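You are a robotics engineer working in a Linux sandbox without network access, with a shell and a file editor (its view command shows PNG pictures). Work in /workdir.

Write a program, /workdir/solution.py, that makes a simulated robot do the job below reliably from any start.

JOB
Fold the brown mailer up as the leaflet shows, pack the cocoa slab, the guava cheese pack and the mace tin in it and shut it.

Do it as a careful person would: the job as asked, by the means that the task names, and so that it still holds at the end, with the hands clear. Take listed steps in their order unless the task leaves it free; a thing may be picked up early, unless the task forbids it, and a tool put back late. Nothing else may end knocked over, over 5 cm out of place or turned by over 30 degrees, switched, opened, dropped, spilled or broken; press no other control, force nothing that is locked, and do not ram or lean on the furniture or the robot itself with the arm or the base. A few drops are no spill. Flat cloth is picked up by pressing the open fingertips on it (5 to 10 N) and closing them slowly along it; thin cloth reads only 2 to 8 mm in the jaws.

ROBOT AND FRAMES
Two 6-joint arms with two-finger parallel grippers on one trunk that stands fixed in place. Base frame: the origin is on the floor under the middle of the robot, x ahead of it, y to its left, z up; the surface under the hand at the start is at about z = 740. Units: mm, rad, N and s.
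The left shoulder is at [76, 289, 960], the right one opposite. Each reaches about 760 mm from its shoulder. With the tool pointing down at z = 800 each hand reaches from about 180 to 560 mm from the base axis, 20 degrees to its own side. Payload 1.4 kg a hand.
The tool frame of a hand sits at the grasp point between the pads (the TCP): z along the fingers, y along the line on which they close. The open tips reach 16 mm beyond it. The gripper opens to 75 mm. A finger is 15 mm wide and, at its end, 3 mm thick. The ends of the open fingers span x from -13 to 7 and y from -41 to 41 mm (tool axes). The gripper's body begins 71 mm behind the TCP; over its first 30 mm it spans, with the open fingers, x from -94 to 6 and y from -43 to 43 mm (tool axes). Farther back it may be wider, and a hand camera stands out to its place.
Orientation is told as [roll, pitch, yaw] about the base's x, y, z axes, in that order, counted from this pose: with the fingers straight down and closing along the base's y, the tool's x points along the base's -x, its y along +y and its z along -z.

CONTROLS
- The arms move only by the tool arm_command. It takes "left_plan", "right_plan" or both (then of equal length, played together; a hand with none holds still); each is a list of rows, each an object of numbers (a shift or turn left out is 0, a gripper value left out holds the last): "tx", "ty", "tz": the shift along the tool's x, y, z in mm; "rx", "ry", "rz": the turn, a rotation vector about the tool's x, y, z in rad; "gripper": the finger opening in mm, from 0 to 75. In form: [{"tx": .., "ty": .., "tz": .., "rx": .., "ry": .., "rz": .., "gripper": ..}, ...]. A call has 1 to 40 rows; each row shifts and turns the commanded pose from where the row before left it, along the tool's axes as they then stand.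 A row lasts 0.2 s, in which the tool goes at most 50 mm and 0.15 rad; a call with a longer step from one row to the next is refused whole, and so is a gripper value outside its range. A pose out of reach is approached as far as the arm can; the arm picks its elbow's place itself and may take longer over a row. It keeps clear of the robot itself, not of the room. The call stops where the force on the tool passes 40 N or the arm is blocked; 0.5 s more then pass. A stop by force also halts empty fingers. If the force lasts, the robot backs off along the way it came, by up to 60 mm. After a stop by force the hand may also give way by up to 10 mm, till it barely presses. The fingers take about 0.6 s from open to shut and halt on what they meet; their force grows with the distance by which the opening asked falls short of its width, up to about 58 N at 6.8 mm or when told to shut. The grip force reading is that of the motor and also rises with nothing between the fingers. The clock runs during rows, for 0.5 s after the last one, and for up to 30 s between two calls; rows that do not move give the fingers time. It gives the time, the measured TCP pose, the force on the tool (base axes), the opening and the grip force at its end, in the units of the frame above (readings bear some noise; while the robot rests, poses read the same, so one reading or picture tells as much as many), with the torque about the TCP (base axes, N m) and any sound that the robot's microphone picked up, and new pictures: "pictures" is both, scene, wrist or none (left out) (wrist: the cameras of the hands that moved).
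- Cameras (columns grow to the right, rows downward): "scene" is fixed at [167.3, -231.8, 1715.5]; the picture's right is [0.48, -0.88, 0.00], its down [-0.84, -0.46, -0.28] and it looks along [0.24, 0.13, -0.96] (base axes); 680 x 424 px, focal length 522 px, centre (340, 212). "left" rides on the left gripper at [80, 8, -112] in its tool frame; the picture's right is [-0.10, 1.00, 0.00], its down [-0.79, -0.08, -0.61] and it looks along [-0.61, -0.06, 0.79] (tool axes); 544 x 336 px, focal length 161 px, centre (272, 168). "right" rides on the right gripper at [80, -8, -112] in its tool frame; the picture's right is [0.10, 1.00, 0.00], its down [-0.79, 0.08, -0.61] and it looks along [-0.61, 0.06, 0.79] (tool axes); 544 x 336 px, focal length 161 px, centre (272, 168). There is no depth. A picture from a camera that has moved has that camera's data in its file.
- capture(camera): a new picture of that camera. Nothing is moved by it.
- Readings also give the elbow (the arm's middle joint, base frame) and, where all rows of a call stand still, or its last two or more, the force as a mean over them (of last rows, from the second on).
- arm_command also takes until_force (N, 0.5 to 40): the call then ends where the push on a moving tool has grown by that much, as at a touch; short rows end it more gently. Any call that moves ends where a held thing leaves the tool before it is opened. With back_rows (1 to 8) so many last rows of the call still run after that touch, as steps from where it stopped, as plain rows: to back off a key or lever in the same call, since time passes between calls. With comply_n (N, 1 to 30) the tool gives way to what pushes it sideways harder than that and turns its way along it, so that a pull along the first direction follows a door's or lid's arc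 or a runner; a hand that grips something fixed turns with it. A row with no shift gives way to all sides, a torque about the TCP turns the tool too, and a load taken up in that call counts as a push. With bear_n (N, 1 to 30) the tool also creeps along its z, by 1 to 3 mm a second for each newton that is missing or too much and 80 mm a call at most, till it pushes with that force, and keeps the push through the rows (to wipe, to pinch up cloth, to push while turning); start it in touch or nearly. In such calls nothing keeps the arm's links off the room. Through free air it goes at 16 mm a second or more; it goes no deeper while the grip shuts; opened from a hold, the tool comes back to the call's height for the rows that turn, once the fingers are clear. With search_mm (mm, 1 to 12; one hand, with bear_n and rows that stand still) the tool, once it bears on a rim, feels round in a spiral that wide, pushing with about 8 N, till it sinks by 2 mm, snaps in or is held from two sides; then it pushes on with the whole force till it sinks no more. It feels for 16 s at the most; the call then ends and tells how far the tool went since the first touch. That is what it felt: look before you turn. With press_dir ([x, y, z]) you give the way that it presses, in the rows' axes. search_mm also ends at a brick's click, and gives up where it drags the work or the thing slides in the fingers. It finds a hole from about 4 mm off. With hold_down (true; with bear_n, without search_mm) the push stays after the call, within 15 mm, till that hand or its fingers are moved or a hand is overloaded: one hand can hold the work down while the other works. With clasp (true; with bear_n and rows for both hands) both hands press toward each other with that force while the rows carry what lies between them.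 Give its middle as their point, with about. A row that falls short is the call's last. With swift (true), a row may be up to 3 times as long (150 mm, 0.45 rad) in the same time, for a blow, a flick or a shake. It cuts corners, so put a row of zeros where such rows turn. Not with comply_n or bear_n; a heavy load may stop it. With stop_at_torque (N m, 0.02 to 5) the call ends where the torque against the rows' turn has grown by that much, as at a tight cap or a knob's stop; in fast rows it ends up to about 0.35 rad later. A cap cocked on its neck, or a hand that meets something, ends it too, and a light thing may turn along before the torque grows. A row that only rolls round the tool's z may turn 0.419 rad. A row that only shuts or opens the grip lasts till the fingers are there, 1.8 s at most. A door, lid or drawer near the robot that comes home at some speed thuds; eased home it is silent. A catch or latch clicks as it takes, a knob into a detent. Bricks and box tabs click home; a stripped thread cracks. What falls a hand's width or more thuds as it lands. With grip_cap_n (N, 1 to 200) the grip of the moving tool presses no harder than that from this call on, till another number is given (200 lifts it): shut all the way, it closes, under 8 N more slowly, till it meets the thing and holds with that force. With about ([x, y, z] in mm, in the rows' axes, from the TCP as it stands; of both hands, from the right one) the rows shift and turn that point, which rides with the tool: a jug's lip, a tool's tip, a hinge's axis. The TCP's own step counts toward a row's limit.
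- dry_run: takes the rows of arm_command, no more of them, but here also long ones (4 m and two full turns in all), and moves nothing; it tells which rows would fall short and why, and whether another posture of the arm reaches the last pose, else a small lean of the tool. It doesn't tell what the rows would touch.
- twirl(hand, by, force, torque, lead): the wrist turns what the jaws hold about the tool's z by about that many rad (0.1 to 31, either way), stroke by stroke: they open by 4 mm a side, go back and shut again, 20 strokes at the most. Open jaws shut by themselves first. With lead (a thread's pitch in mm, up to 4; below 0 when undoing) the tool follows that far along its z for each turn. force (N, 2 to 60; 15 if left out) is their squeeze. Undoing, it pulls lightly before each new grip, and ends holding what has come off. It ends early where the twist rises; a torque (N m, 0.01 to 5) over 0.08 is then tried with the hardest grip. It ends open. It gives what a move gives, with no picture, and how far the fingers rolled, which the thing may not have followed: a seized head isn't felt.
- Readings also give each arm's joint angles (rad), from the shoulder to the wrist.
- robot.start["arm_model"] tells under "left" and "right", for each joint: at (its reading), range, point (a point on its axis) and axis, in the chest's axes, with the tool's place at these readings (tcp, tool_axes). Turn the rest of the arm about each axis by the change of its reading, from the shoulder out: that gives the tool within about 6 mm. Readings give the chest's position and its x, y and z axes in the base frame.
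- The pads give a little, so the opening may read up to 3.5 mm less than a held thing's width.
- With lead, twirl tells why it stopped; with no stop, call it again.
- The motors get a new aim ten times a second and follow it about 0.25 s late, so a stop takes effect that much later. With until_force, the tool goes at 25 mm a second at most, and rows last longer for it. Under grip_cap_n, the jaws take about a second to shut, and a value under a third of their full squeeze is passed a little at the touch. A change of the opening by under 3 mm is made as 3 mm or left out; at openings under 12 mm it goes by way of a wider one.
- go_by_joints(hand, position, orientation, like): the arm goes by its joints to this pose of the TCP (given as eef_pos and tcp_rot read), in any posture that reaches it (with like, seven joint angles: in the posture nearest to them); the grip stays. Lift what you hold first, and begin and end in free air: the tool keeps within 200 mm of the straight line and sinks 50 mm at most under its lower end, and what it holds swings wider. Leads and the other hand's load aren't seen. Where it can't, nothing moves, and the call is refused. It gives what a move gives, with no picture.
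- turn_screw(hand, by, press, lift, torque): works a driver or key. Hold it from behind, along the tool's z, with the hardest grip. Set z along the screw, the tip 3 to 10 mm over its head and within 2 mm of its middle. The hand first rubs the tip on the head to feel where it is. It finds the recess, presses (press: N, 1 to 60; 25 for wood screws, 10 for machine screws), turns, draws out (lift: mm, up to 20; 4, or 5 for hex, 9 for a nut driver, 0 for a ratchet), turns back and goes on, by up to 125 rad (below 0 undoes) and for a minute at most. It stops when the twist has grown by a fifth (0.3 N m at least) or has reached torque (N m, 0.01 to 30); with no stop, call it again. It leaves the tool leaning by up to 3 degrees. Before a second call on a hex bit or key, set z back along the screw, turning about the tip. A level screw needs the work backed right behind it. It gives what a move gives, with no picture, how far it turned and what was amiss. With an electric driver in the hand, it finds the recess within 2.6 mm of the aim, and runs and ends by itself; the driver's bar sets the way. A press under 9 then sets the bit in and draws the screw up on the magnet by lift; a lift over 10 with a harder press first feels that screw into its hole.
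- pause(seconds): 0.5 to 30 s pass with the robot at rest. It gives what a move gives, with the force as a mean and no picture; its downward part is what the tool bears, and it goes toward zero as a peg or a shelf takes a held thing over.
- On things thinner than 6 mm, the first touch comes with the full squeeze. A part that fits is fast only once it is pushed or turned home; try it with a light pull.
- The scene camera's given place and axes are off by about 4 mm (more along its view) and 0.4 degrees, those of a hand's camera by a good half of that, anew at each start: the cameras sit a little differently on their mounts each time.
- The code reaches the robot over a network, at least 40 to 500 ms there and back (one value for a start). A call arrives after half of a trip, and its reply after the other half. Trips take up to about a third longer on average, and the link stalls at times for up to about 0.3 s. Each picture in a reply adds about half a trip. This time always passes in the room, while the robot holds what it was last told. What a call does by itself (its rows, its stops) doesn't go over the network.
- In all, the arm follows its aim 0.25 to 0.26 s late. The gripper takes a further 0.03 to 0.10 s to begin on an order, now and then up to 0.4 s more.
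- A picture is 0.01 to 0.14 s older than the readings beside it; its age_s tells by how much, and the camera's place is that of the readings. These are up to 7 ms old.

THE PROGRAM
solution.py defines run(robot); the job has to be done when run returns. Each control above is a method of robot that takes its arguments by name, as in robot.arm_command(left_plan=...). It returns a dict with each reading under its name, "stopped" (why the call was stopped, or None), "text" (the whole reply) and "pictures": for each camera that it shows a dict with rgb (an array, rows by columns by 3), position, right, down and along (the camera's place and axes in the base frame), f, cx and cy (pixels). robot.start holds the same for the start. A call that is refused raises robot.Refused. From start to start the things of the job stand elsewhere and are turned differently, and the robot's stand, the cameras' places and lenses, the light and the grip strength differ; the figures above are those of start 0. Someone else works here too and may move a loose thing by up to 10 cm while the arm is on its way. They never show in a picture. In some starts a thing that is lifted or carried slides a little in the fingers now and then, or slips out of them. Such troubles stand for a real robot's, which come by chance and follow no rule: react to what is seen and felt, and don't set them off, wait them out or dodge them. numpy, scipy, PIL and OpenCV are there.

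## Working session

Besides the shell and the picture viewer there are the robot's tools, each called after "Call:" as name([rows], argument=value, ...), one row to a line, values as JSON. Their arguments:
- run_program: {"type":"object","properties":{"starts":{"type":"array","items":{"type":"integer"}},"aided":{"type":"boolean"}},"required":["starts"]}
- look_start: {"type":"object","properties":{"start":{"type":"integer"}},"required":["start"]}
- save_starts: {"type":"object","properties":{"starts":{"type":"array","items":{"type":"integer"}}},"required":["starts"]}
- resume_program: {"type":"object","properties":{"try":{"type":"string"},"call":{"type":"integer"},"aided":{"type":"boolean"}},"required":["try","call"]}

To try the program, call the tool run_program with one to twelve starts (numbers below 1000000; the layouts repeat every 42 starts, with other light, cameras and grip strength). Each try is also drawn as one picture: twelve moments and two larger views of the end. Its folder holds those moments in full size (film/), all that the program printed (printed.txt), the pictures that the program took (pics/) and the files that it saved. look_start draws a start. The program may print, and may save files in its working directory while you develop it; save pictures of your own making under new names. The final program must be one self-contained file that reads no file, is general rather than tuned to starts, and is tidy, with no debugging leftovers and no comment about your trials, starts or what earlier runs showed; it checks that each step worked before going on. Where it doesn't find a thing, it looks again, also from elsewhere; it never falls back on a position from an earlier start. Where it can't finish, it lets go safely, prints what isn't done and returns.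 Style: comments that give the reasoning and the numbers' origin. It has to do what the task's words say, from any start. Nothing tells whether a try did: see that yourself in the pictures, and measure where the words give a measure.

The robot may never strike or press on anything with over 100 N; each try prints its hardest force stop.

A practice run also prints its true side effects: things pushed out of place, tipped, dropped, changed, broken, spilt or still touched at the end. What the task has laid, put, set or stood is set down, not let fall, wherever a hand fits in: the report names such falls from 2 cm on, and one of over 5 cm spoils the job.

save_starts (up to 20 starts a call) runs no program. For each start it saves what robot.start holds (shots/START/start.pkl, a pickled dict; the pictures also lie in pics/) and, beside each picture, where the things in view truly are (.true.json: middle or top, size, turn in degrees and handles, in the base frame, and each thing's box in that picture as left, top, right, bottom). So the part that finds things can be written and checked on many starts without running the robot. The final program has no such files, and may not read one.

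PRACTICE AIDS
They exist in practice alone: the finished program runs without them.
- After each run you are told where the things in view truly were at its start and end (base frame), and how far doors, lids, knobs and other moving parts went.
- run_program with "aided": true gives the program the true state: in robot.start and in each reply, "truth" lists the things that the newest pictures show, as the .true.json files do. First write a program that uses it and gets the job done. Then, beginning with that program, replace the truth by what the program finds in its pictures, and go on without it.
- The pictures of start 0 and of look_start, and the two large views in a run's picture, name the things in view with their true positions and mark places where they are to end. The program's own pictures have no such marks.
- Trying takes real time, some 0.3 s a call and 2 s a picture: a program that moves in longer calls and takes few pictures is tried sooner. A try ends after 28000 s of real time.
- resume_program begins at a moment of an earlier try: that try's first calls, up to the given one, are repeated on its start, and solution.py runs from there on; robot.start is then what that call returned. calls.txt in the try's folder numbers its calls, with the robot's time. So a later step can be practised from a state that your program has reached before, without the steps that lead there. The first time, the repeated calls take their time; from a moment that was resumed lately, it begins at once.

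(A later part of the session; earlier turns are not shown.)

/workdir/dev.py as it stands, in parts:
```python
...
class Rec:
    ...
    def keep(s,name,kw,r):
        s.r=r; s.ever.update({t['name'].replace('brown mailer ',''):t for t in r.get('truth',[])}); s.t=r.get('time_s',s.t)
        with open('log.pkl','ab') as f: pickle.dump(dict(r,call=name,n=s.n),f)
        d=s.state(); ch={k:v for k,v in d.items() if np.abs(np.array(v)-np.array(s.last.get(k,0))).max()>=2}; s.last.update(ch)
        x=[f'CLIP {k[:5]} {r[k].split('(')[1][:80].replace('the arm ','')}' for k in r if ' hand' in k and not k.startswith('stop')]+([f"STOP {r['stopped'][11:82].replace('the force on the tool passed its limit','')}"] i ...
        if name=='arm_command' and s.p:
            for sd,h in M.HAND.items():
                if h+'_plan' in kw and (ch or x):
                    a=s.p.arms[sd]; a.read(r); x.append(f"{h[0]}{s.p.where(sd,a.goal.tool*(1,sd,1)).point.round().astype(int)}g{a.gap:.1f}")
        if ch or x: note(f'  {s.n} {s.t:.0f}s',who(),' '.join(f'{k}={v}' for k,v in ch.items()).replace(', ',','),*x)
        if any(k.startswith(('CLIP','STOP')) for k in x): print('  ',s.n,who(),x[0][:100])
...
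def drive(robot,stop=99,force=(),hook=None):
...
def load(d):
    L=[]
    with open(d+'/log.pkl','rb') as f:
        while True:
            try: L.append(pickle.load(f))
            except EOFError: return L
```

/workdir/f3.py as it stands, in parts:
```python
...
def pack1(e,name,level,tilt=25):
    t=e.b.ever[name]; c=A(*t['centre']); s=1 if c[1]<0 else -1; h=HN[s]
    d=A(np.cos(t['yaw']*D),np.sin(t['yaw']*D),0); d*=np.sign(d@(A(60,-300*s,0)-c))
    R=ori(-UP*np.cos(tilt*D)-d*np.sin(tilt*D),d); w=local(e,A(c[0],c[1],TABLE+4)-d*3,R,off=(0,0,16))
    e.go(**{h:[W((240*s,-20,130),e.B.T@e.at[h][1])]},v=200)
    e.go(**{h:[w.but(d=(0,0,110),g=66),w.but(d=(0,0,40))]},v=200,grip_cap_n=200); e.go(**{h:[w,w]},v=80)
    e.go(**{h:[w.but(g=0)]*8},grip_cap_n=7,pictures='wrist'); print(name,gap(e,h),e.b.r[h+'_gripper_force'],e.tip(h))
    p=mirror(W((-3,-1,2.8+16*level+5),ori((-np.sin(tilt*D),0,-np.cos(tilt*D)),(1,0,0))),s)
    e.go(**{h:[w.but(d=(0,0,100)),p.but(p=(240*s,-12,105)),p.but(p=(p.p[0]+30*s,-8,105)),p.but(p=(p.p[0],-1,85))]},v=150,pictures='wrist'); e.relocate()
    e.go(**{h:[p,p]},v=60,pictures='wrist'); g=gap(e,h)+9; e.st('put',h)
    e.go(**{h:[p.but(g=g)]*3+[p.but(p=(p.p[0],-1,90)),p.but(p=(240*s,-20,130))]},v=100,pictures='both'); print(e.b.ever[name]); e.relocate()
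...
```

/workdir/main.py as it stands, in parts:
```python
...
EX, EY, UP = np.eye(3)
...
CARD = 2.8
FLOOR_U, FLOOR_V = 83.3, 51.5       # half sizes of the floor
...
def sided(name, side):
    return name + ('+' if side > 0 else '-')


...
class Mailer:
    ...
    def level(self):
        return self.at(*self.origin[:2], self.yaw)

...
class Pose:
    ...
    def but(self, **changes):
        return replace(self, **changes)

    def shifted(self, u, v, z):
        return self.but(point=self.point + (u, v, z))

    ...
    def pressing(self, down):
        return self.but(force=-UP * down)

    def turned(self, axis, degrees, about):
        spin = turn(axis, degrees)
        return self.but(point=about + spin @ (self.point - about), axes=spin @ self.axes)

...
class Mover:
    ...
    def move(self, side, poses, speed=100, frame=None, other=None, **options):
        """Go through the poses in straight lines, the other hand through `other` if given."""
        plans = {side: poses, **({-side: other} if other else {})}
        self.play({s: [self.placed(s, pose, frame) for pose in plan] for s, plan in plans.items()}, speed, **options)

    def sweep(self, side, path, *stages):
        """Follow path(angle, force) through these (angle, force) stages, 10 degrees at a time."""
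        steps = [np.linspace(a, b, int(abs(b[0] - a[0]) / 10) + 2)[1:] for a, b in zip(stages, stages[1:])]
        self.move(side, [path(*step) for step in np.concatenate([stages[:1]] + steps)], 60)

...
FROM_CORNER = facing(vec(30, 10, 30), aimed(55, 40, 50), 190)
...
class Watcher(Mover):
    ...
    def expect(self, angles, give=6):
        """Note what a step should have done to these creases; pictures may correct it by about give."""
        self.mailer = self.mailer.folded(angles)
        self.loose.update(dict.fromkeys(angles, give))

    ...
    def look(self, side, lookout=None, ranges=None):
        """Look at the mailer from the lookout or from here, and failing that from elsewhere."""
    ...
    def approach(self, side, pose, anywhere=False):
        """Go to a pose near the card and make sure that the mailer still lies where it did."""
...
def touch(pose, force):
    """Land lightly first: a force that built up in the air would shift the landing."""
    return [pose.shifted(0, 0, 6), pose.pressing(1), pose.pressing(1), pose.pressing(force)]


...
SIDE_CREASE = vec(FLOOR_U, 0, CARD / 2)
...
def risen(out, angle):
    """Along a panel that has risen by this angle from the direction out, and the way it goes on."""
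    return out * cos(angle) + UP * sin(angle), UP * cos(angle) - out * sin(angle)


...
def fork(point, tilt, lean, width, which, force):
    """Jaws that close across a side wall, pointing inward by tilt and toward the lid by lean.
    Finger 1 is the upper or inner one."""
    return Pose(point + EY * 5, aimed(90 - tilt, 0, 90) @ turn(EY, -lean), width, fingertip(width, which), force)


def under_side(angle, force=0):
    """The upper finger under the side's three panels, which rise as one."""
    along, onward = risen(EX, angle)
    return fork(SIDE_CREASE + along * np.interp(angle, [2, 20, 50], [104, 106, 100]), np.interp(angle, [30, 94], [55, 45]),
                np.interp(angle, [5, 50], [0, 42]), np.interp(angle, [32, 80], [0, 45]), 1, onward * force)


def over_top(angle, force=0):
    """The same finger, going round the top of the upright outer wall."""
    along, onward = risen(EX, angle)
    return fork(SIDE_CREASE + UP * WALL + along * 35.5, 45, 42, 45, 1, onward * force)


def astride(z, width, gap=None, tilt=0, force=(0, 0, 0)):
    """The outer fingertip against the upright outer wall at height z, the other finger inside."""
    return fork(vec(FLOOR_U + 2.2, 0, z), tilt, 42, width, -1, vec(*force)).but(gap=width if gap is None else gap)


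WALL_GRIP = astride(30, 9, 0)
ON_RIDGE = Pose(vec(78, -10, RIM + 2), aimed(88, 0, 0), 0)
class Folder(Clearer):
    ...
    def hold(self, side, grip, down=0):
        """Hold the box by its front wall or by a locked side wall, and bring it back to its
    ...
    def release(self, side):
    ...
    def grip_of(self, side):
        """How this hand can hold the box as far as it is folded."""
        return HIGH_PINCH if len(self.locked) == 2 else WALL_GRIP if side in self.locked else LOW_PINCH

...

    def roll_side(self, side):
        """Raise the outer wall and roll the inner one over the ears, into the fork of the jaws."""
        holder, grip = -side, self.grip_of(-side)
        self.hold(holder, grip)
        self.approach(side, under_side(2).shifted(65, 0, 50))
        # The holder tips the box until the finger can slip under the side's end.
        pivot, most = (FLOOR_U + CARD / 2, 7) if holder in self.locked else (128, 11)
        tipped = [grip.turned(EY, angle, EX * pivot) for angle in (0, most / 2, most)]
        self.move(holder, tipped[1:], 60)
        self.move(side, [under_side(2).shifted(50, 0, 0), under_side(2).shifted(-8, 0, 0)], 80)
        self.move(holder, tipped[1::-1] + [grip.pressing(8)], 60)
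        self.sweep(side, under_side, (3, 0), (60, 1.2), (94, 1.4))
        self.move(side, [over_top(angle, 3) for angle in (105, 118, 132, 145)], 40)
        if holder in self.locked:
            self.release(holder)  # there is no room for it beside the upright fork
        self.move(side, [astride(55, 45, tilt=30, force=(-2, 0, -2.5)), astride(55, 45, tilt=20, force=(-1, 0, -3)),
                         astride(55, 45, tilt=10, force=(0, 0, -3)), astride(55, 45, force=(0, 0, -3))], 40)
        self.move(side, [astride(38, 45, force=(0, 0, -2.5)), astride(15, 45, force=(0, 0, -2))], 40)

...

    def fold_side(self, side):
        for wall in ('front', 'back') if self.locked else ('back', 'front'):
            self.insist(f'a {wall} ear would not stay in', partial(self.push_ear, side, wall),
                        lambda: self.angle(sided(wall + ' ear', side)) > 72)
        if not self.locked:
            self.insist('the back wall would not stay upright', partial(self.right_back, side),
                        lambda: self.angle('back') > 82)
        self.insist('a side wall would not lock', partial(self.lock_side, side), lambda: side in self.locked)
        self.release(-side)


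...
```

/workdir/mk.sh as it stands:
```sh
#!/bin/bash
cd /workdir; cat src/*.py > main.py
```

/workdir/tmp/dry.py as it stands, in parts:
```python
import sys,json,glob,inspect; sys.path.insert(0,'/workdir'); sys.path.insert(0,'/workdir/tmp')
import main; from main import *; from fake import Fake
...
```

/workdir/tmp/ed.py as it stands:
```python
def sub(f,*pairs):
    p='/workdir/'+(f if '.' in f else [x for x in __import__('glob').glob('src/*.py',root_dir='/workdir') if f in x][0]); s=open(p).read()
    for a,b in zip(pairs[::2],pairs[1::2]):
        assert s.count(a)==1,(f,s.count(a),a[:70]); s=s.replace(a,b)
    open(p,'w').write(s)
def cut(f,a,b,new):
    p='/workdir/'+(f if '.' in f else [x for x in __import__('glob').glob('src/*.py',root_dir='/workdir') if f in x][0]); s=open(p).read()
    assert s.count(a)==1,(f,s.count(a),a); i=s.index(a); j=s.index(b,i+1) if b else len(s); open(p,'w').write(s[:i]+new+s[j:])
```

```bash
cd /workdir && cat src/40_arm.py; cat tmp/ed.py tmp/d.sh
```

```text
# ---------------------------------------------------------------- the arms

TIP = vec(0, 0, 16)  # the fingertips, from the TCP


def attitude(fingers, camera_side):
    """Tool axes from the way the fingers point and the side the camera is on."""
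    z = unit(fingers)
    x = unit(camera_side - z * (z @ camera_side))
    return np.column_stack([x, np.cross(z, x), z])


def aimed(elevation, azimuth, roll):
    """The right hand pointing inward, down by elevation and toward the lid by azimuth.  The
    camera is underneath at roll 0 and on the robot's side at roll 90."""
    fingers = vec(-cos(elevation) * cos(azimuth), cos(elevation) * sin(azimuth), -sin(elevation))
    return attitude(fingers, -UP) @ turn(UP, roll)


@dataclass(frozen=True)
class Pose:
    """The tool's point `tool` is at `point` and pushes with `force`; `gap` is asked of the jaws."""
    point: np.ndarray
    axes: np.ndarray
    gap: float = None
    tool: np.ndarray = field(default_factory=TIP.copy)
    force: np.ndarray = field(default_factory=lambda: np.zeros(3))

    @property
    def tcp(self):
        return self.point - self.axes @ self.tool

    def but(self, **changes):
        return replace(self, **changes)

    def shifted(self, u, v, z):
        return self.but(point=self.point + (u, v, z))

    def backed(self, distance):
        return self.but(point=self.point - self.axes[:, 2] * distance)

    def pressing(self, down):
        return self.but(force=-UP * down)

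    def turned(self, axis, degrees, about):
        spin = turn(axis, degrees)
        return self.but(point=about + spin @ (self.point - about), axes=spin @ self.axes)

    def mirrored(self, side):
        across, jaws = vec(side, 1, 1), vec(1, side, 1)
        return Pose(self.point * across, across[:, None] * self.axes * jaws, self.gap,
                    self.tool * jaws, self.force * across)

    def out_of(self, frame):
        return self.but(point=frame.origin + frame.axes @ self.point, axes=frame.axes @ self.axes,
                        force=frame.axes @ self.force)

    def into(self, frame):
        return self.but(point=(self.point - frame.origin) @ frame.axes, axes=frame.axes.T @ self.axes,
                        force=self.force @ frame.axes)


# A frame laid out like that of a mailer square to the robot, for moves about the table.
BENCH = Mailer(vec(0, 0, TABLE), turn(UP, -90))


class Chain:
    """Kinematics of one arm, from the model that the robot supplies."""
    JOINTS = [0, 1, 3, 4, 5, 6]  # the model's third joint is a dummy

    def __init__(self, model, chest):
        self.home, self.limits, self.points, self.axes = (
            np.array(model[key])[self.JOINTS] for key in ('at', 'range', 'point', 'axis'))
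        self.limits = self.limits + np.c_[[.02, .02, .2, .02, .02, .02], [-.02] * 6]  # the elbow stays bent
        self.points = self.points + chest
        self.axes = self.axes / np.linalg.norm(self.axes, axis=1)[:, None]
        self.skews = np.array([skew(a) for a in self.axes])
        self.tcp = np.array(model['tcp']) + chest
        self.tool = nearest_rotation(np.array(model['tool_axes']).T)

    def forward(self, joints):
        """The TCP, the tool's axes, and a point on and the axis of each joint."""
        change = (joints - self.home)[:, None, None]
        spins = np.eye(3) + np.sin(change) * self.skews + (1 - np.cos(change)) * self.skews @ self.skews
        total, shift, points, axes = np.eye(3), np.zeros(3), [], []
        for spin, point, axis in zip(spins, self.points, self.axes):
            points.append(total @ point + shift)
            axes.append(total @ axis)
            total = total @ spin
            shift = points[-1] - total @ point
        return total @ self.tcp + shift, total @ self.tool, np.array(points), np.array(axes)

    def jacobian(self, joints, tool):
        tcp, tool_axes, points, axes = self.forward(joints)
        return np.cross(axes, tcp + tool_axes @ tool - points).T

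    def inverse(self, pose, joints, offset):
        """The nearest joints that give a pose, within limits shifted by offset, and by how many
        mm they miss it.  Where a joint is at its stop, the attitude gives way and not the point."""
        low, high = self.limits.T + offset
        for _ in range(50):
            tcp, turned, points, axes = self.forward(joints)
            place = tcp + turned @ pose.tool
            shift, spin = pose.point - place, log_rot(pose.axes @ turned.T)
            miss = np.linalg.norm(np.r_[shift, 200 * spin])
            slopes = np.vstack([np.cross(axes, place - points).T, 40 * axes.T])
            pull = slopes.T @ np.r_[shift, 40 * spin]
            free = np.ones(6, bool)
            for _ in range(2):
                step = np.linalg.solve((slopes * free).T @ (slopes * free) + 20 * np.eye(6), pull * free)
                free &= np.where(step > 0, joints < high, joints > low)
            if abs(step).max() < 1e-4:
                break
            joints = np.clip(joints + step * min(1, .4 / abs(step).max()), low, high)
        return joints, miss


def hand_spheres(gap, side):
    """Spheres (x, y, z, radius) in tool axes that cover fingers, body, wrist and camera."""
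    spheres = []
    for up in 2, 10, 20, 32, 44, 56, 68:
        heel, half = np.interp(up, [0, 15, 35, 50, 63], [-6, -22, -42, -60, -95]), np.interp(up, [0, 35, 70], [1.5, 4, 11])
        spheres += [(x, k * (gap / 2 + half), 16 - up, half) for k in (-1, 1)
                    for x in np.linspace(heel + half, 6 - half, int((6 - heel) / 16) + 2)]
    spheres += [(x, y, z, 14) for x in (-80, -56, -32, -8) for y in (-29, 0, 29) for z in (-70, -88)]
    spheres += [(-44, 0, z, 33) for z in range(-200, -100, 25)]
    spheres += [(x, 8 * side, -118, 8 if x < 70 else 16) for x in range(0, 90, 14)]
    return np.array(spheres)


def off_trunk(tcp, axes):
    """The nearest TCP that the robot accepts: its trunk bars x < 177 below z = 865."""
    body = [(x, y, z) for x in (-94, 6) for y in (-43, 43) for z in (-101, -71)]
    for corner in body + [(97, -15, -112), (97, 15, -112)]:
        x, _, z = tcp + axes @ corner
        if x < 179 and z < 878:
            tcp = tcp + (EX * (179 - x) if 179 - x < 878 - z else UP * (878 - z))
    return tcp


class Arm:
    """One arm: what it was told, what it reads, and how far its readings are from the truth."""
    # Spread of its errors: 6 joint zeros (rad), shoulder place (mm), camera place (mm) and
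    # turn (rad) on the hand, and the sag of two wrist joints (rad per N m).
    SPREAD = vec(.02, .015, .02, .05, .04, .04, 12, 5, 5, 2, 2, 2.5, .005, .005, .005, .003, .003)
    STIFFNESS = vec(80, 80, 80, 12, 12, 12) * 1000  # N mm/rad, from pushes against the table
    GIVE = .55   # mm/N that the fingers bend sideways without the motors knowing
    LONGER = 3   # mm by which the tips touch the table sooner than they look to

    def __init__(self, side, start):
        self.side, self.name = side, HAND[side]
        self.chain = Chain(start['arm_model'][self.name], np.array(start['chest position']))
        self.errors = np.zeros(len(self.SPREAD))
        self.read(start)
        picture = start['pictures'][self.name]
        self.mount_axes = self.axes.T @ self.picture_axes(picture)
        self.mount_told = (picture['position'] - self.tcp) @ self.axes
        self.frame = BENCH     # where this hand believes the mailer to be
        self.holding = None    # the pose with which it holds something
        self.adopt_reading()

    def read(self, reply):
        self.tcp = np.array(reply[self.name + '_eef_pos'])
        self.axes = Rotation.from_euler('xyz', reply[self.name + '_tcp_rot']).as_matrix() * (-1, 1, -1)
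        self.joints = np.array(reply[self.name + '_joint angles'])[Chain.JOINTS]
        self.gap = reply[self.name + '_finger_gap']

    def adopt_reading(self):
        """Take the pose that is read as the one commanded, as the robot does after a stop."""
        self.command, self.seed = (self.tcp, self.axes), self.joints
        self.goal = self.actual(TIP)

    def joint_errors(self, joints, errors):
        tcp, tool_axes, points, axes = self.chain.forward(joints)
        levers = (tcp + tool_axes @ vec(-44, 0, -110) - points[3:5]) / 1000  # to the hand's 10 N of weight
        sag = (.007 + errors[15:17]) * (axes[3:5] * np.cross(levers, -10 * UP)).sum(1)
        return errors[:6] + np.r_[0, 0, 0, sag, 0]

    def corrected(self, tcp, axes, joints, errors):
        read = self.chain.forward(joints)
        true = self.chain.forward(joints + self.joint_errors(joints, errors))
        spin = true[1] @ read[1].T
        return true[0] + spin @ (tcp - read[0]) + errors[6:9], spin @ axes

    def actual(self, tool):
        """Where that point of the tool is, by the corrected readings."""
        tcp, axes = self.corrected(self.tcp, self.axes, self.joints, self.errors)
        return Pose(tcp + axes @ tool - UP * self.LONGER, axes, None, tool)

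    @staticmethod
    def picture_axes(picture):
        return nearest_rotation(np.array([picture['right'], picture['down'], picture['along']]).T)

    def camera(self, picture, errors, on_hand=False):
        """The true camera of a picture, in the base frame or in the tool's."""
        tcp, axes = np.zeros(3), np.eye(3)
        if not on_hand:
            axes = self.picture_axes(picture) @ self.mount_axes.T
            tcp, axes = self.corrected(picture['position'] - axes @ self.mount_told, axes, picture['joints'], errors)
        return Camera(tcp + axes @ (vec(80, -8 * self.side, -112) + errors[9:12]),
                      axes @ self.mount_axes @ rot(errors[12:15]),
                      picture['f'], vec(picture['cx'], picture['cy']) - .5)

    def offset(self, pose, joints):
        """True joints less the commanded ones: soft joints push by being aimed beyond."""
        return (self.joint_errors(joints, self.errors)
                - pose.force @ self.chain.jacobian(joints, pose.tool) / self.STIFFNESS)

    def solve(self, pose, seed=None):
        """True joints that put the tool at a pose, and by how many mm they miss it."""
        axis = pose.axes[:, 2]
        point = pose.point + self.GIVE * (pose.force - axis * (pose.force @ axis)) + UP * self.LONGER - self.errors[6:9]
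        if seed is None:
            reach = point - self.chain.points[0]
            seed = vec(self.side * np.arctan2(reach[1], reach[0]), .4, 1.5, 1, 1.57, 0)
        return self.chain.inverse(pose.but(point=point), seed, self.offset(pose, seed))

    def command_for(self, pose, joints):
        tcp, axes = self.chain.forward(joints - self.offset(pose, joints))[:2]
        return off_trunk(tcp, axes), axes

    def spheres(self, joints, gap):
        """Centres and radii of spheres over the hand and the forearm."""
        tcp, axes, points, _ = self.chain.forward(joints)
        hand = HAND_SPHERES[self.side][int(round(gap / 5))]
        centres = np.r_[tcp + hand[:, :3] @ axes.T, np.linspace(points[2], points[3], 7), points[4:5]]
        return centres + self.errors[6:9] - UP * self.LONGER, np.r_[hand[:, 3], [38] * 8]


HAND_SPHERES = {side: [hand_spheres(gap, -side) for gap in range(0, 80, 5)] for side in HAND}


def sub(f,*pairs):
    p='/workdir/'+(f if '.' in f else [x for x in __import__('glob').glob('src/*.py',root_dir='/workdir') if f in x][0]); s=open(p).read()
    for a,b in zip(pairs[::2],pairs[1::2]):
        assert s.count(a)==1,(f,s.count(a),a[:70]); s=s.replace(a,b)
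    open(p,'w').write(s)
def cut(f,a,b,new):
    p='/workdir/'+(f if '.' in f else [x for x in __import__('glob').glob('src/*.py',root_dir='/workdir') if f in x][0]); s=open(p).read()
    assert s.count(a)==1,(f,s.count(a),a); i=s.index(a); j=s.index(b,i+1) if b else len(s); open(p,'w').write(s[:i]+new+s[j:])
#!/bin/bash
# tmp/d.sh RUN from to  -> dev.txt lines
awk -v a=$2 -v b=$3 '{n=$1; sub("@","",n)} n+0>=a && n+0<=b' runs/$1/dev.txt | sed 's/approach\/look/ap/; s/^  //' | cut -c1-${4:-170}
```

```bash
cd /workdir && cat > tmp/e1.py <<'EOF'
import sys; sys.path.insert(0,'/workdir/tmp')
from ed import *
sub('80_fold','''def astride(z, width''','''def against_side(angle, force=0):
    """The lower finger against an outer wall whose inner wall is already bent over."""
    along, onward = risen(EX, angle)
    return fork(SIDE_CREASE + along * 53 - onward * 2, 45, 42, 45, -1, onward * force)


def astride(z, width''')
cut('80_fold','    def roll_side(self, side):','    def fold_side(self, side):','''    def get_under(self, side):
        """The holder tips the box until the finger can slip under the flat side's end."""
        holder, grip = -side, self.grip_of(-side)
        self.approach(side, under_side(2).shifted(65, 0, 50))
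        pivot, most = (FLOOR_U + CARD / 2, 7) if holder in self.locked else (128, 11)
        tipped = [grip.turned(EY, angle, EX * pivot) for angle in (0, most / 2, most)]
        self.move(holder, tipped[1:], 60)
        self.move(side, [under_side(2).shifted(50, 0, 0), under_side(2).shifted(-8, 0, 0)], 80)
        self.move(holder, tipped[1::-1] + [grip.pressing(8)], 60)

    def roll_side(self, side, outer, bent):
        """Raise the outer wall and roll the inner one over the ears, into the fork of the jaws.
        After an earlier try the outer wall has risen, and the inner one may be bent over."""
        holder, start = -side, max(3, outer - 20)
        self.hold(holder, self.grip_of(holder), 8 * (outer > 12))
        if bent > 60:
            self.approach(side, against_side(start).shifted(50, 0, 20))
            self.sweep(side, against_side, (start, 0), (90, 2))
        else:
            if outer > 12:
                self.approach(side, under_side(start).shifted(65, 0, 10))
            else:
                self.get_under(side)
            self.sweep(side, under_side, (start, 0), (60, 1.2), (94, 1.4))
            self.move(side, [over_top(angle, 3) for angle in (105, 118, 132, 145)], 40)
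        if holder in self.locked:
            self.release(holder)  # there is no room for it beside the upright fork
        self.move(side, [astride(55, 45, tilt=30, force=(-2, 0, -2.5)), astride(55, 45, tilt=20, force=(-1, 0, -3)),
                         astride(55, 45, tilt=10, force=(0, 0, -3)), astride(55, 45, force=(0, 0, -3))], 40)
        self.move(side, [astride(38, 45, force=(0, 0, -2.5)), astride(15, 45, force=(0, 0, -2))], 40)

    def squeeze_side(self, side):
        """A hard squeeze low down brings the tab to its slot, but the pads then keep the inner
        wall from sinking.  So a light grip strokes down the wall, until the tab clicks."""
        arm, clicks = self.arms[side], self.clicks
        for hard, light in (30, 8), (36, 6), (42, 10), (42, 7), (42, 12), (42, 5):
            widths = [w for w in (40, 33, 26, 20, 15, 11) if w < arm.gap] + [10] * 5
            self.move(side, [astride(16, width, 0) for width in widths], 60, grip_cap_n=hard)
            if arm.gap < 7:  # not a double wall
                break
            if arm.gap < 10:
                self.move(side, [astride(16, 9, 13)] * 2 + [astride(26, 9, 13)] * 2)
                self.move(side, [astride(26, 9, 0)] * 6, grip_cap_n=light)
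                self.move(side, [astride(z, 9, 0, force=(0, 0, -8)) for z in (26, 20, 15)], 30)
            if self.clicks > clicks:
                break
            self.move(side, [astride(18, 9, 0)] + [astride(18, 9, arm.gap + 5)] * 2)
        return self.clicks > clicks

    def lock_side(self, side):
        """One try at rolling a side wall in until its tab clicks; its ridge is then pressed level."""
        creases = [sided(name, side) for name in ('outer', 'top', 'inner')]
        outer, top, inner = map(self.angle, creases)
        if outer > 75:
            self.approach(side, WALL_GRIP.but(gap=45).shifted(0, 0, 60))
            self.move(side, [astride(16, 20, 45)], 80)
        else:
            self.expect(dict(zip(creases, (outer, top, inner))))
            self.roll_side(side, outer, top + inner)
        clicked = self.squeeze_side(side)
        # Without the click the wall may spring open, so the jaws make room for it.
        width = 26 if clicked else 60
        self.move(side, [astride(20, 9, 0)] + [astride(20, 9 + k * (width - 9) / 3, width) for k in (0, 1, 2, 3)]
                  + [astride(100, width)], 80)
        if not clicked:
            return self.look(side, FROM_CORNER, dict(zip(creases, [(0, 100), (0, 100), (0, 130)])))
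        self.locked.add(side)
        ears = [sided(wall + ' ear', side) for wall in ('front', 'back')]
        self.expect({**dict.fromkeys(ears + ['front', 'back'], 89), **dict(zip(creases, (90, 85, 95)))}, .5)
        self.approach(side, ON_RIDGE.shifted(0, 0, 45), anywhere=True)
        self.move(side, touch(ON_RIDGE, 20) + [ON_RIDGE.pressing(20)] * 4, 60)
        self.move(side, [ON_RIDGE, ON_RIDGE.shifted(0, 0, 40)], 80)

''')
EOF
python tmp/e1.py && ./mk.sh && cat > solution.py <<'EOF'
import sys; sys.path.insert(0,'/workdir')
from dev import *
def run(robot): drive(robot)
EOF
python -c "import main" && tmp/d.sh 077_start22 281 301
```

```text
281 610s  F=89 B=90 fe+=-37 be+=-18 fe-=83 be-=94 at=(401,1,742,-90,0) cocoa=(554,352,748,71,0) guava=(300,380,748,39,0) mace =(468,-304,748,169,0)
@281 610s STEP the first side
@281 610s try 1: a side wall would not lock
284 see l roll_side/ap ok 1 0.92/142 [-9 -1  1] 
285 615s insist/lock_side/roll_side o+=5 t+=2 at=(397,-2,760,-90,10) r[ 53 -52  55]g2.7
287 619s insist/lock_side/roll_side o+=1 o-=12 t-=6 i-=6 at=(396,-1,742,-90,0) r[ 46 -54  42]g2.7
288 623s lock_side/roll_side/sweep fe-=90 o-=90 t-=8 l[ 75   5 101]g44.5
289 626s insist/lock_side/roll_side t-=41 i-=13 l[53  3 88]g44.7
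290 628s insist/lock_side/roll_side t-=98 i-=15 l[84  2 51]g44.7
291 630s insist/lock_side/roll_side be-=91 i-=45 l[82  8 19]g44.7
292 633s insist/lock_side B=88 t-=70 i-=110 l[83 10 19]g8.6
294 637s insist/lock_side t-=68 i-=112 l[83  6 26]g8.6
296 640s insist/lock_side t-=70 i-=108 l[84  4 25]g12.8
297 642s insist/lock_side i-=110 l[84  4 25]g9.0
298 644s insist/lock_side t-=81 i-=100 HEARD click l[83  3 21]g9.4
```

Call:
resume_program(try="076_start22", call=281, aided=true)

```text
start 22: the program ran to its end; ended at 1194 s after 281 calls; force stops 0; side effects: none; picture: runs/078_start22/film.png
truly, at the start (base frame, mm): brown mailer middle [489.0, -30.0, 741.0], turned 41.0 degrees; cocoa slab middle [651.0, 362.0, 748.0], turned 72.0 degrees; brown mailer inside top [486.0, -27.0, 743.0], turned 41.0 degrees; guava cheese pack middle [300.0, 380.0, 748.0], turned 39.0 degrees; mace tin middle [468.0, -304.0, 748.0], turned 169.0 degrees; brown mailer tuck flap middle [328.0, 154.0, 741.0], turned to -0.0 degrees (shut 90.0, open 0.0); brown mailer left back ear middle [357.0, -35.0, 741.0], turned to 0.0 degrees (shut 90.0, open 0.0); brown mailer left wall top middle [374.0, -130.0, 741.0], turned to -0.0 degrees (shut 90.0, open 0.0); brown mailer left inner wall middle [348.0, -153.0, 741.0], turned to -0.0 degrees (shut 90.0, open 0.0); brown mailer lid middle [379.0, 95.0, 741.0], turned to -0.0 degrees (shut 90.0, open 0.0); brown mailer left outer wall middle [401.0, -106.0, 741.0], turned to -0.0 degrees (shut 90.0, open 0.0); brown mailer right lid wing middle [452.0, 158.0, 741.0], turned to 0.0 degrees (shut 90.0, open 0.0); brown mailer left lid wing middle [307.0, 32.0, 741.0], turned to 0.0 degrees (shut 90.0, open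 0.0); brown mailer back wall middle [434.0, 33.0, 741.0], turned to -0.0 degrees (shut 90.0, open 0.0); brown mailer left front ear middle [466.0, -160.0, 741.0], turned to -0.0 degrees (shut 90.0, open 0.0); brown mailer right back ear middle [512.0, 99.0, 741.0], turned to 0.0 degrees (shut 90.0, open 0.0)
truly, at the end (base frame, mm): brown mailer left wall top middle [400.0, 85.0, 807.0], turned to 88.2 degrees (shut 90.0, open 0.0); brown mailer right wall top middle [386.0, -75.0, 807.0], turned to 90.2 degrees (shut 90.0, open 0.0); brown mailer left outer wall middle [401.0, 88.0, 774.0], turned to 89.6 degrees (shut 90.0, open 0.0); brown mailer right outer wall middle [386.0, -78.0, 774.0], turned to 89.6 degrees (shut 90.0, open 0.0); brown mailer left inner wall middle [400.0, 81.0, 775.0], turned to 91.2 degrees (shut 90.0, open 0.0); brown mailer right inner wall middle [387.0, -71.0, 775.0], turned to 89.2 degrees (shut 90.0, open 0.0); brown mailer lid middle [394.0, 5.0, 804.0], turned to 91.5 degrees (shut 90.0, open 0.0); brown mailer front wall middle [342.0, 9.0, 774.0], turned to 89.2 degrees (shut 90.0, open 0.0); brown mailer back wall middle [444.0, 1.0, 774.0], turned to 91.2 degrees (shut 90.0, open 0.0)
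truly, parts that move: brown mailer tuck flap turns from 90 (shut) to 0 (open) degrees: -0 at the start, -0.5 to 125.1 on the way, 88.1 at the end; brown mailer left back ear turns from 90 (shut) to 0 (open) degrees: 0 at the start, 0 to 93.5 on the way, 89.5 at the end; brown mailer left wall top turns from 90 (shut) to 0 (open) degrees: -0 at the start, -0 to 98.1 on the way, 88.2 at the end; brown mailer left inner wall turns from 90 (shut) to 0 (open) degrees: -0 at the start, -0 to 112.5 on the way, 91.2 at the end; brown mailer lid turns from 90 (shut) to 0 (open) degrees: -0 at the start, -8.6 to 91.5 on the way, 91.5 at the end; brown mailer left outer wall turns from 90 (shut) to 0 (open) degrees: -0 at the start, -0 to 90.4 on the way, 89.6 at the end; brown mailer right lid wing turns from 90 (shut) to 0 (open) degrees: 0 at the start, 0 to 172 on the way, 95.2 at the end; brown mailer left lid wing turns from 90 (shut) to 0 (open) degrees: 0 at the start, 0 to 172 on the way, 95.2 at the end
6@281[0,0,0,2] 7@366[1,1,1] 8@410[1] 9@424[1] 10@438[1] 11@452[1] 12@469[1] 13@486[1,1] DONE n=562 1193s real 1191s
```

```bash
cd /workdir && tmp/d.sh 078_start22 284 410 150 | grep -v "approach\|/ap ok"
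```

```text
285 614s lock_side/roll_side/get_under o+=6 i+=2 at=(397,-2,760,-90,10) r[ 53 -53  55]g2.7
287 618s lock_side/roll_side/get_under o+=1 o-=12 t-=7 i-=6 at=(397,-2,742,-90,0) r[ 47 -54  42]g2.7
288 623s lock_side/roll_side/sweep fe-=90 o-=90 l[ 75   4 102]g44.5
289 625s insist/lock_side/roll_side t-=40 i-=13 l[53  3 88]g44.7
290 628s insist/lock_side/roll_side t-=98 l[82  2 52]g44.7
291 630s insist/lock_side/roll_side be-=91 i-=46 l[82  8 19]g44.7
292 632s insist/lock_side/squeeze_side B=88 t-=68 i-=112 l[81  9 19]g8.6
293 634s insist/lock_side/squeeze_side t-=70 i-=108 l[82  6 24]g12.8
294 636s insist/lock_side/squeeze_side i-=110 l[83  6 24]g8.8
298 644s insist/lock_side/squeeze_side i-=108 l[83  6 24]g12.6
302 651s insist/lock_side/squeeze_side i-=110 l[84  4 16]g8.6
303 653s insist/lock_side/squeeze_side at=(396,0,742,-89,0) l[84  4 22]g12.6
310 666s insist/lock_side/squeeze_side t-=68 i-=112 l[82  3 20]g8.6
311 668s insist/lock_side/squeeze_side t-=70 i-=107 l[84  5 21]g13.7
312 670s insist/lock_side/squeeze_side i-=111 l[85  6 21]g8.6
313 672s insist/lock_side/squeeze_side i-=108 l[84  4 24]g12.6
314 674s insist/lock_side/squeeze_side t-=67 i-=112 l[84  4 24]g8.6
316 677s insist/lock_side/squeeze_side t-=70 i-=107 l[84  5 22]g13.9
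317 679s insist/lock_side/squeeze_side i-=110 l[85  5 22]g8.4
318 681s insist/lock_side/squeeze_side i-=107 l[84  5 24]g12.6
319 683s insist/lock_side/squeeze_side i-=110 l[84  5 24]g8.6
324 see l insist/lock_side/look ok 1 0.74/116 [-5  0  0] fe-:79/90 o-:73/90 t-:0/70 i-:0/109
@324 692s try 2: a side wall would not lock
328 699s lock_side/roll_side/sweep i-=108 l[ 74   3 103]g45.6
332 708s insist/lock_side/squeeze_side i-=111 l[85  4 14]g8.6
333 710s insist/lock_side/squeeze_side i-=109 l[85  4 25]g12.6
339 721s insist/lock_side/squeeze_side t-=72 l[86  3 23]g8.6
341 725s insist/lock_side/squeeze_side t-=75 i-=104 l[86  3 18]g13.7
344 731s insist/lock_side/squeeze_side t-=77 l[85  4 23]g8.8
346 734s insist/lock_side/squeeze_side i-=102 l[87  5 19]g13.9
349 740s insist/lock_side/squeeze_side t-=79 l[86  3 22]g8.8
351 743s insist/lock_side/squeeze_side i-=100 l[87  4 18]g13.9
352 745s insist/lock_side/squeeze_side at=(396,2,742,-89,0) l[87  4 18]g8.6
357 754s insist/lock_side/squeeze_side  HEARD click l[86  5 21]g8.6
364 774s insist/lock_side be-=89 t-=89 i-=90 l[ 78 -13  65]g0.0
@366 779s STEP the second side
@366 779s try 1: a front ear would not stay in
370 791s push_ear/hold/shut_on at=(396,4,742,-90,0) l[86  4 30]g9.0
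375 805s insist/push_ear/sweep fe+=143 at=(393,6,741,-92,0) r[ 47 -33  12]g0.0
377 824s insist/push_ear/sweep fe+=86 r[ 97 -19  12]g0.0
380 see r insist/push_ear/look ok 1 0.86/112 [-8 -2  0] B:90/89 fe+:84/86
@380 828s try 1: a back ear would not stay in
385 838s insist/push_ear/sweep fe+=101 be+=167 r[45 37 26]g0.0
387 857s insist/push_ear/sweep fe+=76 be+=100 r[97 16 11]g0.0
390 see r insist/push_ear/look ok 1 0.85/106 [-9 -1  1] B:89/89 be+:101/100
@390 860s try 1: a side wall would not lock
391 862s lock_side/roll_side/hold at=(395,5,742,-91,0) l[87  5 30]g9.0
394 865s lock_side/roll_side/get_under at=(397,5,751,-91,7) l[90  7 29]g9.0
395 868s lock_side/roll_side/get_under o+=4 t+=2 r[181   5   4]g0.0
396 869s lock_side/roll_side/get_under o+=11 t+=6 i+=6 at=(396,6,743,-90,1) l[86  3 27]g9.0
397 874s lock_side/roll_side/sweep fe+=90 o+=90 r[ 73   3 104]g44.5
398 876s insist/lock_side/roll_side t+=40 i+=13 at=(397,6,741,-90,0) r[52  0 88]g44.7
400 882s insist/lock_side/roll_side be+=96 t+=98 i+=11 at=(398,15,741,-90,0) r[80  3 55]g44.7
401 884s insist/lock_side/roll_side be+=91 i+=45 r[76  7 20]g44.7
402 887s insist/lock_side/squeeze_side t+=67 i+=113 at=(399,8,743,-92,1) r[80  7 20]g8.6
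403 888s insist/lock_side/squeeze_side t+=70 i+=106 at=(396,2,744,-92,2) r[83  3 25]g12.6
404 890s insist/lock_side/squeeze_side t+=68 i+=112 at=(395,2,742,-91,0) r[85  2 25]g9.0
405 892s insist/lock_side/squeeze_side t+=81 i+=99 HEARD click r[85  1 20]g9.4
409 905s insist/lock_side t+=90 i+=89 r[ 76 -14  65]g0.0
@410 908s STEP packing the cocoa slab
@410 908s try 1: the cocoa slab could not be packed
```

View /workdir/runs/078_start22/film.png

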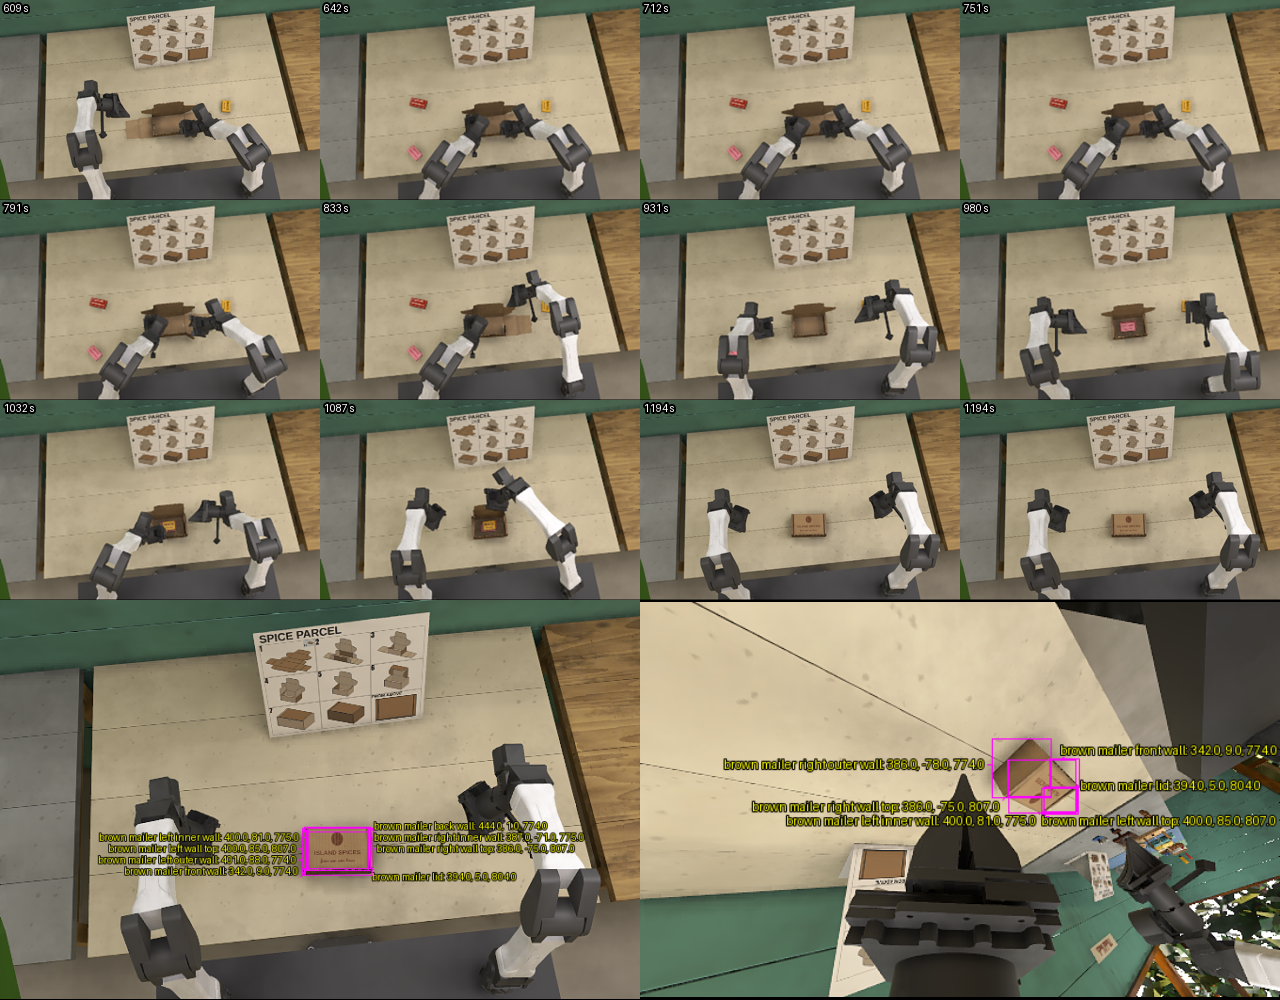

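```bash
cd /workdir && cat > tmp/g.py <<'EOF'
import sys; sys.path.insert(0,'/workdir')
from dev import *
L=load('runs/'+sys.argv[1]); a,b=int(sys.argv[2]),int(sys.argv[3]); h=sys.argv[4]; ever={}
for r in L:
    ever.update({t['name'].replace('brown mailer ',''):t for t in r.get('truth',[])})
    if a<=r['n']<=b and r['call']=='arm_command':
        print(r['n'],r[h+'_finger_gap'],r[h+'_gripper_force'],np.array(r[h+'_force']).round(),round(r[h+'_eef_pos'][2]-740,1),[ever[f'{h} {k}']['now'] for k in('outer wall','wall top','inner wall')],r.get('heard',''))
EOF
python tmp/g.py 078_start22 291 323 left; python tmp/g.py 078_start22 337 358 left;  python tmp/g.py 078_start22 401 406 right; python tmp/g.py 077_start22 291 299 left
```

```text
291 44.7 0.7 [-0.  1.  2.] 45.4 [88.8, 98.0, 45.7] 
292 8.6 26.6 [ 1. -2. -0.] 45.4 [90.0, 68.0, 112.0] 
293 12.8 0.1 [ 1. -1. -2.] 50.2 [89.8, 69.6, 107.7] 
294 8.8 22.0 [ 1. -1. -0.] 50.4 [90.0, 69.8, 110.2] 
295 8.8 22.1 [-3.  0. 14.] 47.4 [90.0, 70.3, 109.8] 
296 13.9 0.0 [-2.  1.  1.] 50.0 [89.9, 69.6, 109.1] 
297 8.6 38.7 [-2.  0.  4.] 49.2 [90.0, 69.5, 110.5] 
298 12.6 0.1 [ 1. -1. -1.] 50.6 [89.8, 69.6, 107.5] 
299 10.1 4.2 [ 2. -1.  0.] 50.6 [89.9, 69.3, 109.3] 
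300 10.3 5.6 [-0. -0.  7.] 41.7 [89.9, 69.4, 109.4] 
301 15.1 0.2 [ 0.  0. -1.] 42.4 [89.9, 69.3, 109.4] 
302 8.6 38.9 [ 0. -1. -0.] 42.4 [90.0, 70.4, 109.7] 
303 12.6 0.7 [ 1. -1. -2.] 48.3 [89.9, 69.3, 109.3] 
304 8.8 25.7 [ 2. -3. -1.] 48.8 [90.0, 70.2, 109.9] 
305 8.8 26.3 [-3.  1. 12.] 45.4 [90.0, 70.6, 109.5] 
306 13.9 0.1 [-2.  1.  1.] 47.7 [89.9, 69.6, 109.2] 
307 8.6 39.3 [-2.  2.  2.] 46.4 [90.0, 70.4, 109.7] 
308 12.6 0.3 [ 0.  1. -1.] 49.5 [89.9, 69.4, 109.2] 
309 10.1 4.1 [ 0.  0. -1.] 49.5 [89.9, 69.3, 109.5] 
310 8.6 25.6 [-4.  2. 13.] 46.6 [90.1, 68.0, 112.0] 
311 13.7 0.3 [-1. -1.  0.] 47.3 [89.7, 69.6, 107.1] 
312 8.6 38.8 [-1.  1.  4.] 47.1 [90.0, 69.4, 110.7] 
313 12.6 0.4 [ 0. -0. -2.] 49.9 [89.8, 69.5, 108.0] 
314 8.6 24.5 [ 1. -1.  1.] 50.0 [90.1, 67.4, 112.5] 
315 8.8 24.2 [-6.  3. 14.] 47.0 [90.0, 68.1, 111.8] 
316 13.9 0.0 [-1.  1.  1.] 48.6 [89.7, 69.6, 107.1] 
317 8.4 39.3 [-2.  1.  4.] 48.5 [90.0, 69.7, 110.3] 
318 12.6 0.3 [-2.  2.  1.] 50.3 [89.8, 69.6, 107.3] 
319 8.6 31.3 [-0.  0. -1.] 50.7 [90.0, 70.4, 109.7] 
320 8.6 31.8 [-5. -0. 15.] 47.8 [90.0, 70.7, 109.4] 
321 13.7 0.3 [-0.  1.  1.] 46.9 [89.9, 69.3, 109.3] 
322 60.5 0.0 [ 1.  0. -3.] 122.8 [89.9, 69.5, 109.1] 
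323 0.0 41.8 [-0. -1. -0.] 205.4 [89.9, 69.5, 108.9] 
337 8.6 37.1 [-3.  2.  5.] 49.6 [90.1, 70.4, 109.7] 
338 13.7 0.1 [ 0. -1. -0.] 49.4 [89.9, 69.4, 109.3] 
339 8.6 31.5 [ 0.  0. -0.] 49.3 [90.0, 71.5, 108.6] 
340 8.6 32.0 [-7.  1. 17.] 46.3 [90.0, 71.7, 108.4] 
341 13.7 0.2 [-1.  0.  1.] 44.5 [89.8, 74.8, 104.4] 
342 8.6 38.6 [-1.  1.  2.] 44.3 [89.9, 75.7, 104.6] 
343 12.6 0.5 [ 1. -2. -1.] 49.3 [89.8, 76.5, 103.1] 
344 8.8 29.6 [-0. -0. -0.] 49.3 [89.8, 77.3, 102.9] 
345 8.8 30.3 [-5.  1. 15.] 46.4 [89.9, 77.5, 102.8] 
346 13.9 0.6 [-1. -0.  1.] 45.1 [89.7, 77.7, 101.5] 
347 8.6 38.3 [-2.  1.  4.] 44.9 [89.8, 78.2, 102.1] 
348 12.8 0.1 [ 0. -1. -0.] 48.5 [89.7, 78.0, 101.5] 
349 8.8 29.0 [-0. -1. -0.] 48.7 [89.7, 78.7, 101.6] 
350 8.8 29.3 [-5.  2. 16.] 45.7 [89.7, 78.9, 101.4] 
351 13.9 0.1 [-1.  0.  1.] 44.6 [89.7, 79.0, 100.3] 
352 8.6 38.9 [-0.  0.  2.] 44.5 [89.9, 79.4, 101.0] 
353 12.8 0.1 [ 1.  0. -2.] 48.2 [89.7, 78.8, 100.6] 
354 8.8 30.5 [-0.  0. -1.] 48.2 [89.7, 79.7, 100.7] 
355 8.8 30.0 [-4.  1. 14.] 45.0 [89.9, 79.8, 100.6] 
356 13.9 0.1 [-2.  0.  1.] 48.0 [89.6, 79.5, 99.7] 
357 8.6 38.0 [-2.  1.  5.] 47.6 [89.9, 80.1, 100.2] click
358 12.6 0.1 [ 1. -0. -1.] 48.4 [89.6, 79.7, 99.5] 
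401 44.7 0.1 [0. 1. 2.] 36.5 [88.8, 98.1, 45.3] 
402 8.6 36.9 [1. 3. 0.] 35.9 [90.1, 67.3, 112.6] 
403 12.6 0.4 [-0.  0. -1.] 41.0 [89.7, 69.9, 106.1] 
404 9.0 9.7 [0. 1. 1.] 40.9 [90.1, 67.7, 112.2] 
405 9.4 11.6 [-5. -2. 15.] 36.3 [90.3, 80.9, 99.4] click
406 26.2 0.0 [-0. -0. -1.] 114.5 [89.6, 80.5, 98.8] 
291 44.7 0.9 [ 2. -2.  1.] 46.0 [88.9, 98.1, 45.4] 
292 8.6 33.8 [ 1. -0.  1.] 45.2 [90.0, 70.0, 110.1] 
293 12.6 0.2 [ 1.  0. -1.] 51.9 [89.9, 69.4, 109.3] 
294 8.6 24.9 [ 2. -1. -1.] 52.3 [90.1, 67.7, 112.3] 
295 8.6 25.4 [-6.  2. 16.] 49.2 [90.1, 67.9, 112.1] 
296 12.8 0.1 [-1. -2. -1.] 51.7 [89.8, 69.5, 108.3] 
297 9.0 8.5 [ 2. -2. -0.] 51.6 [90.0, 69.8, 110.3] 
298 9.4 10.7 [-5.  1. 12.] 47.0 [90.0, 80.6, 99.7] click
```

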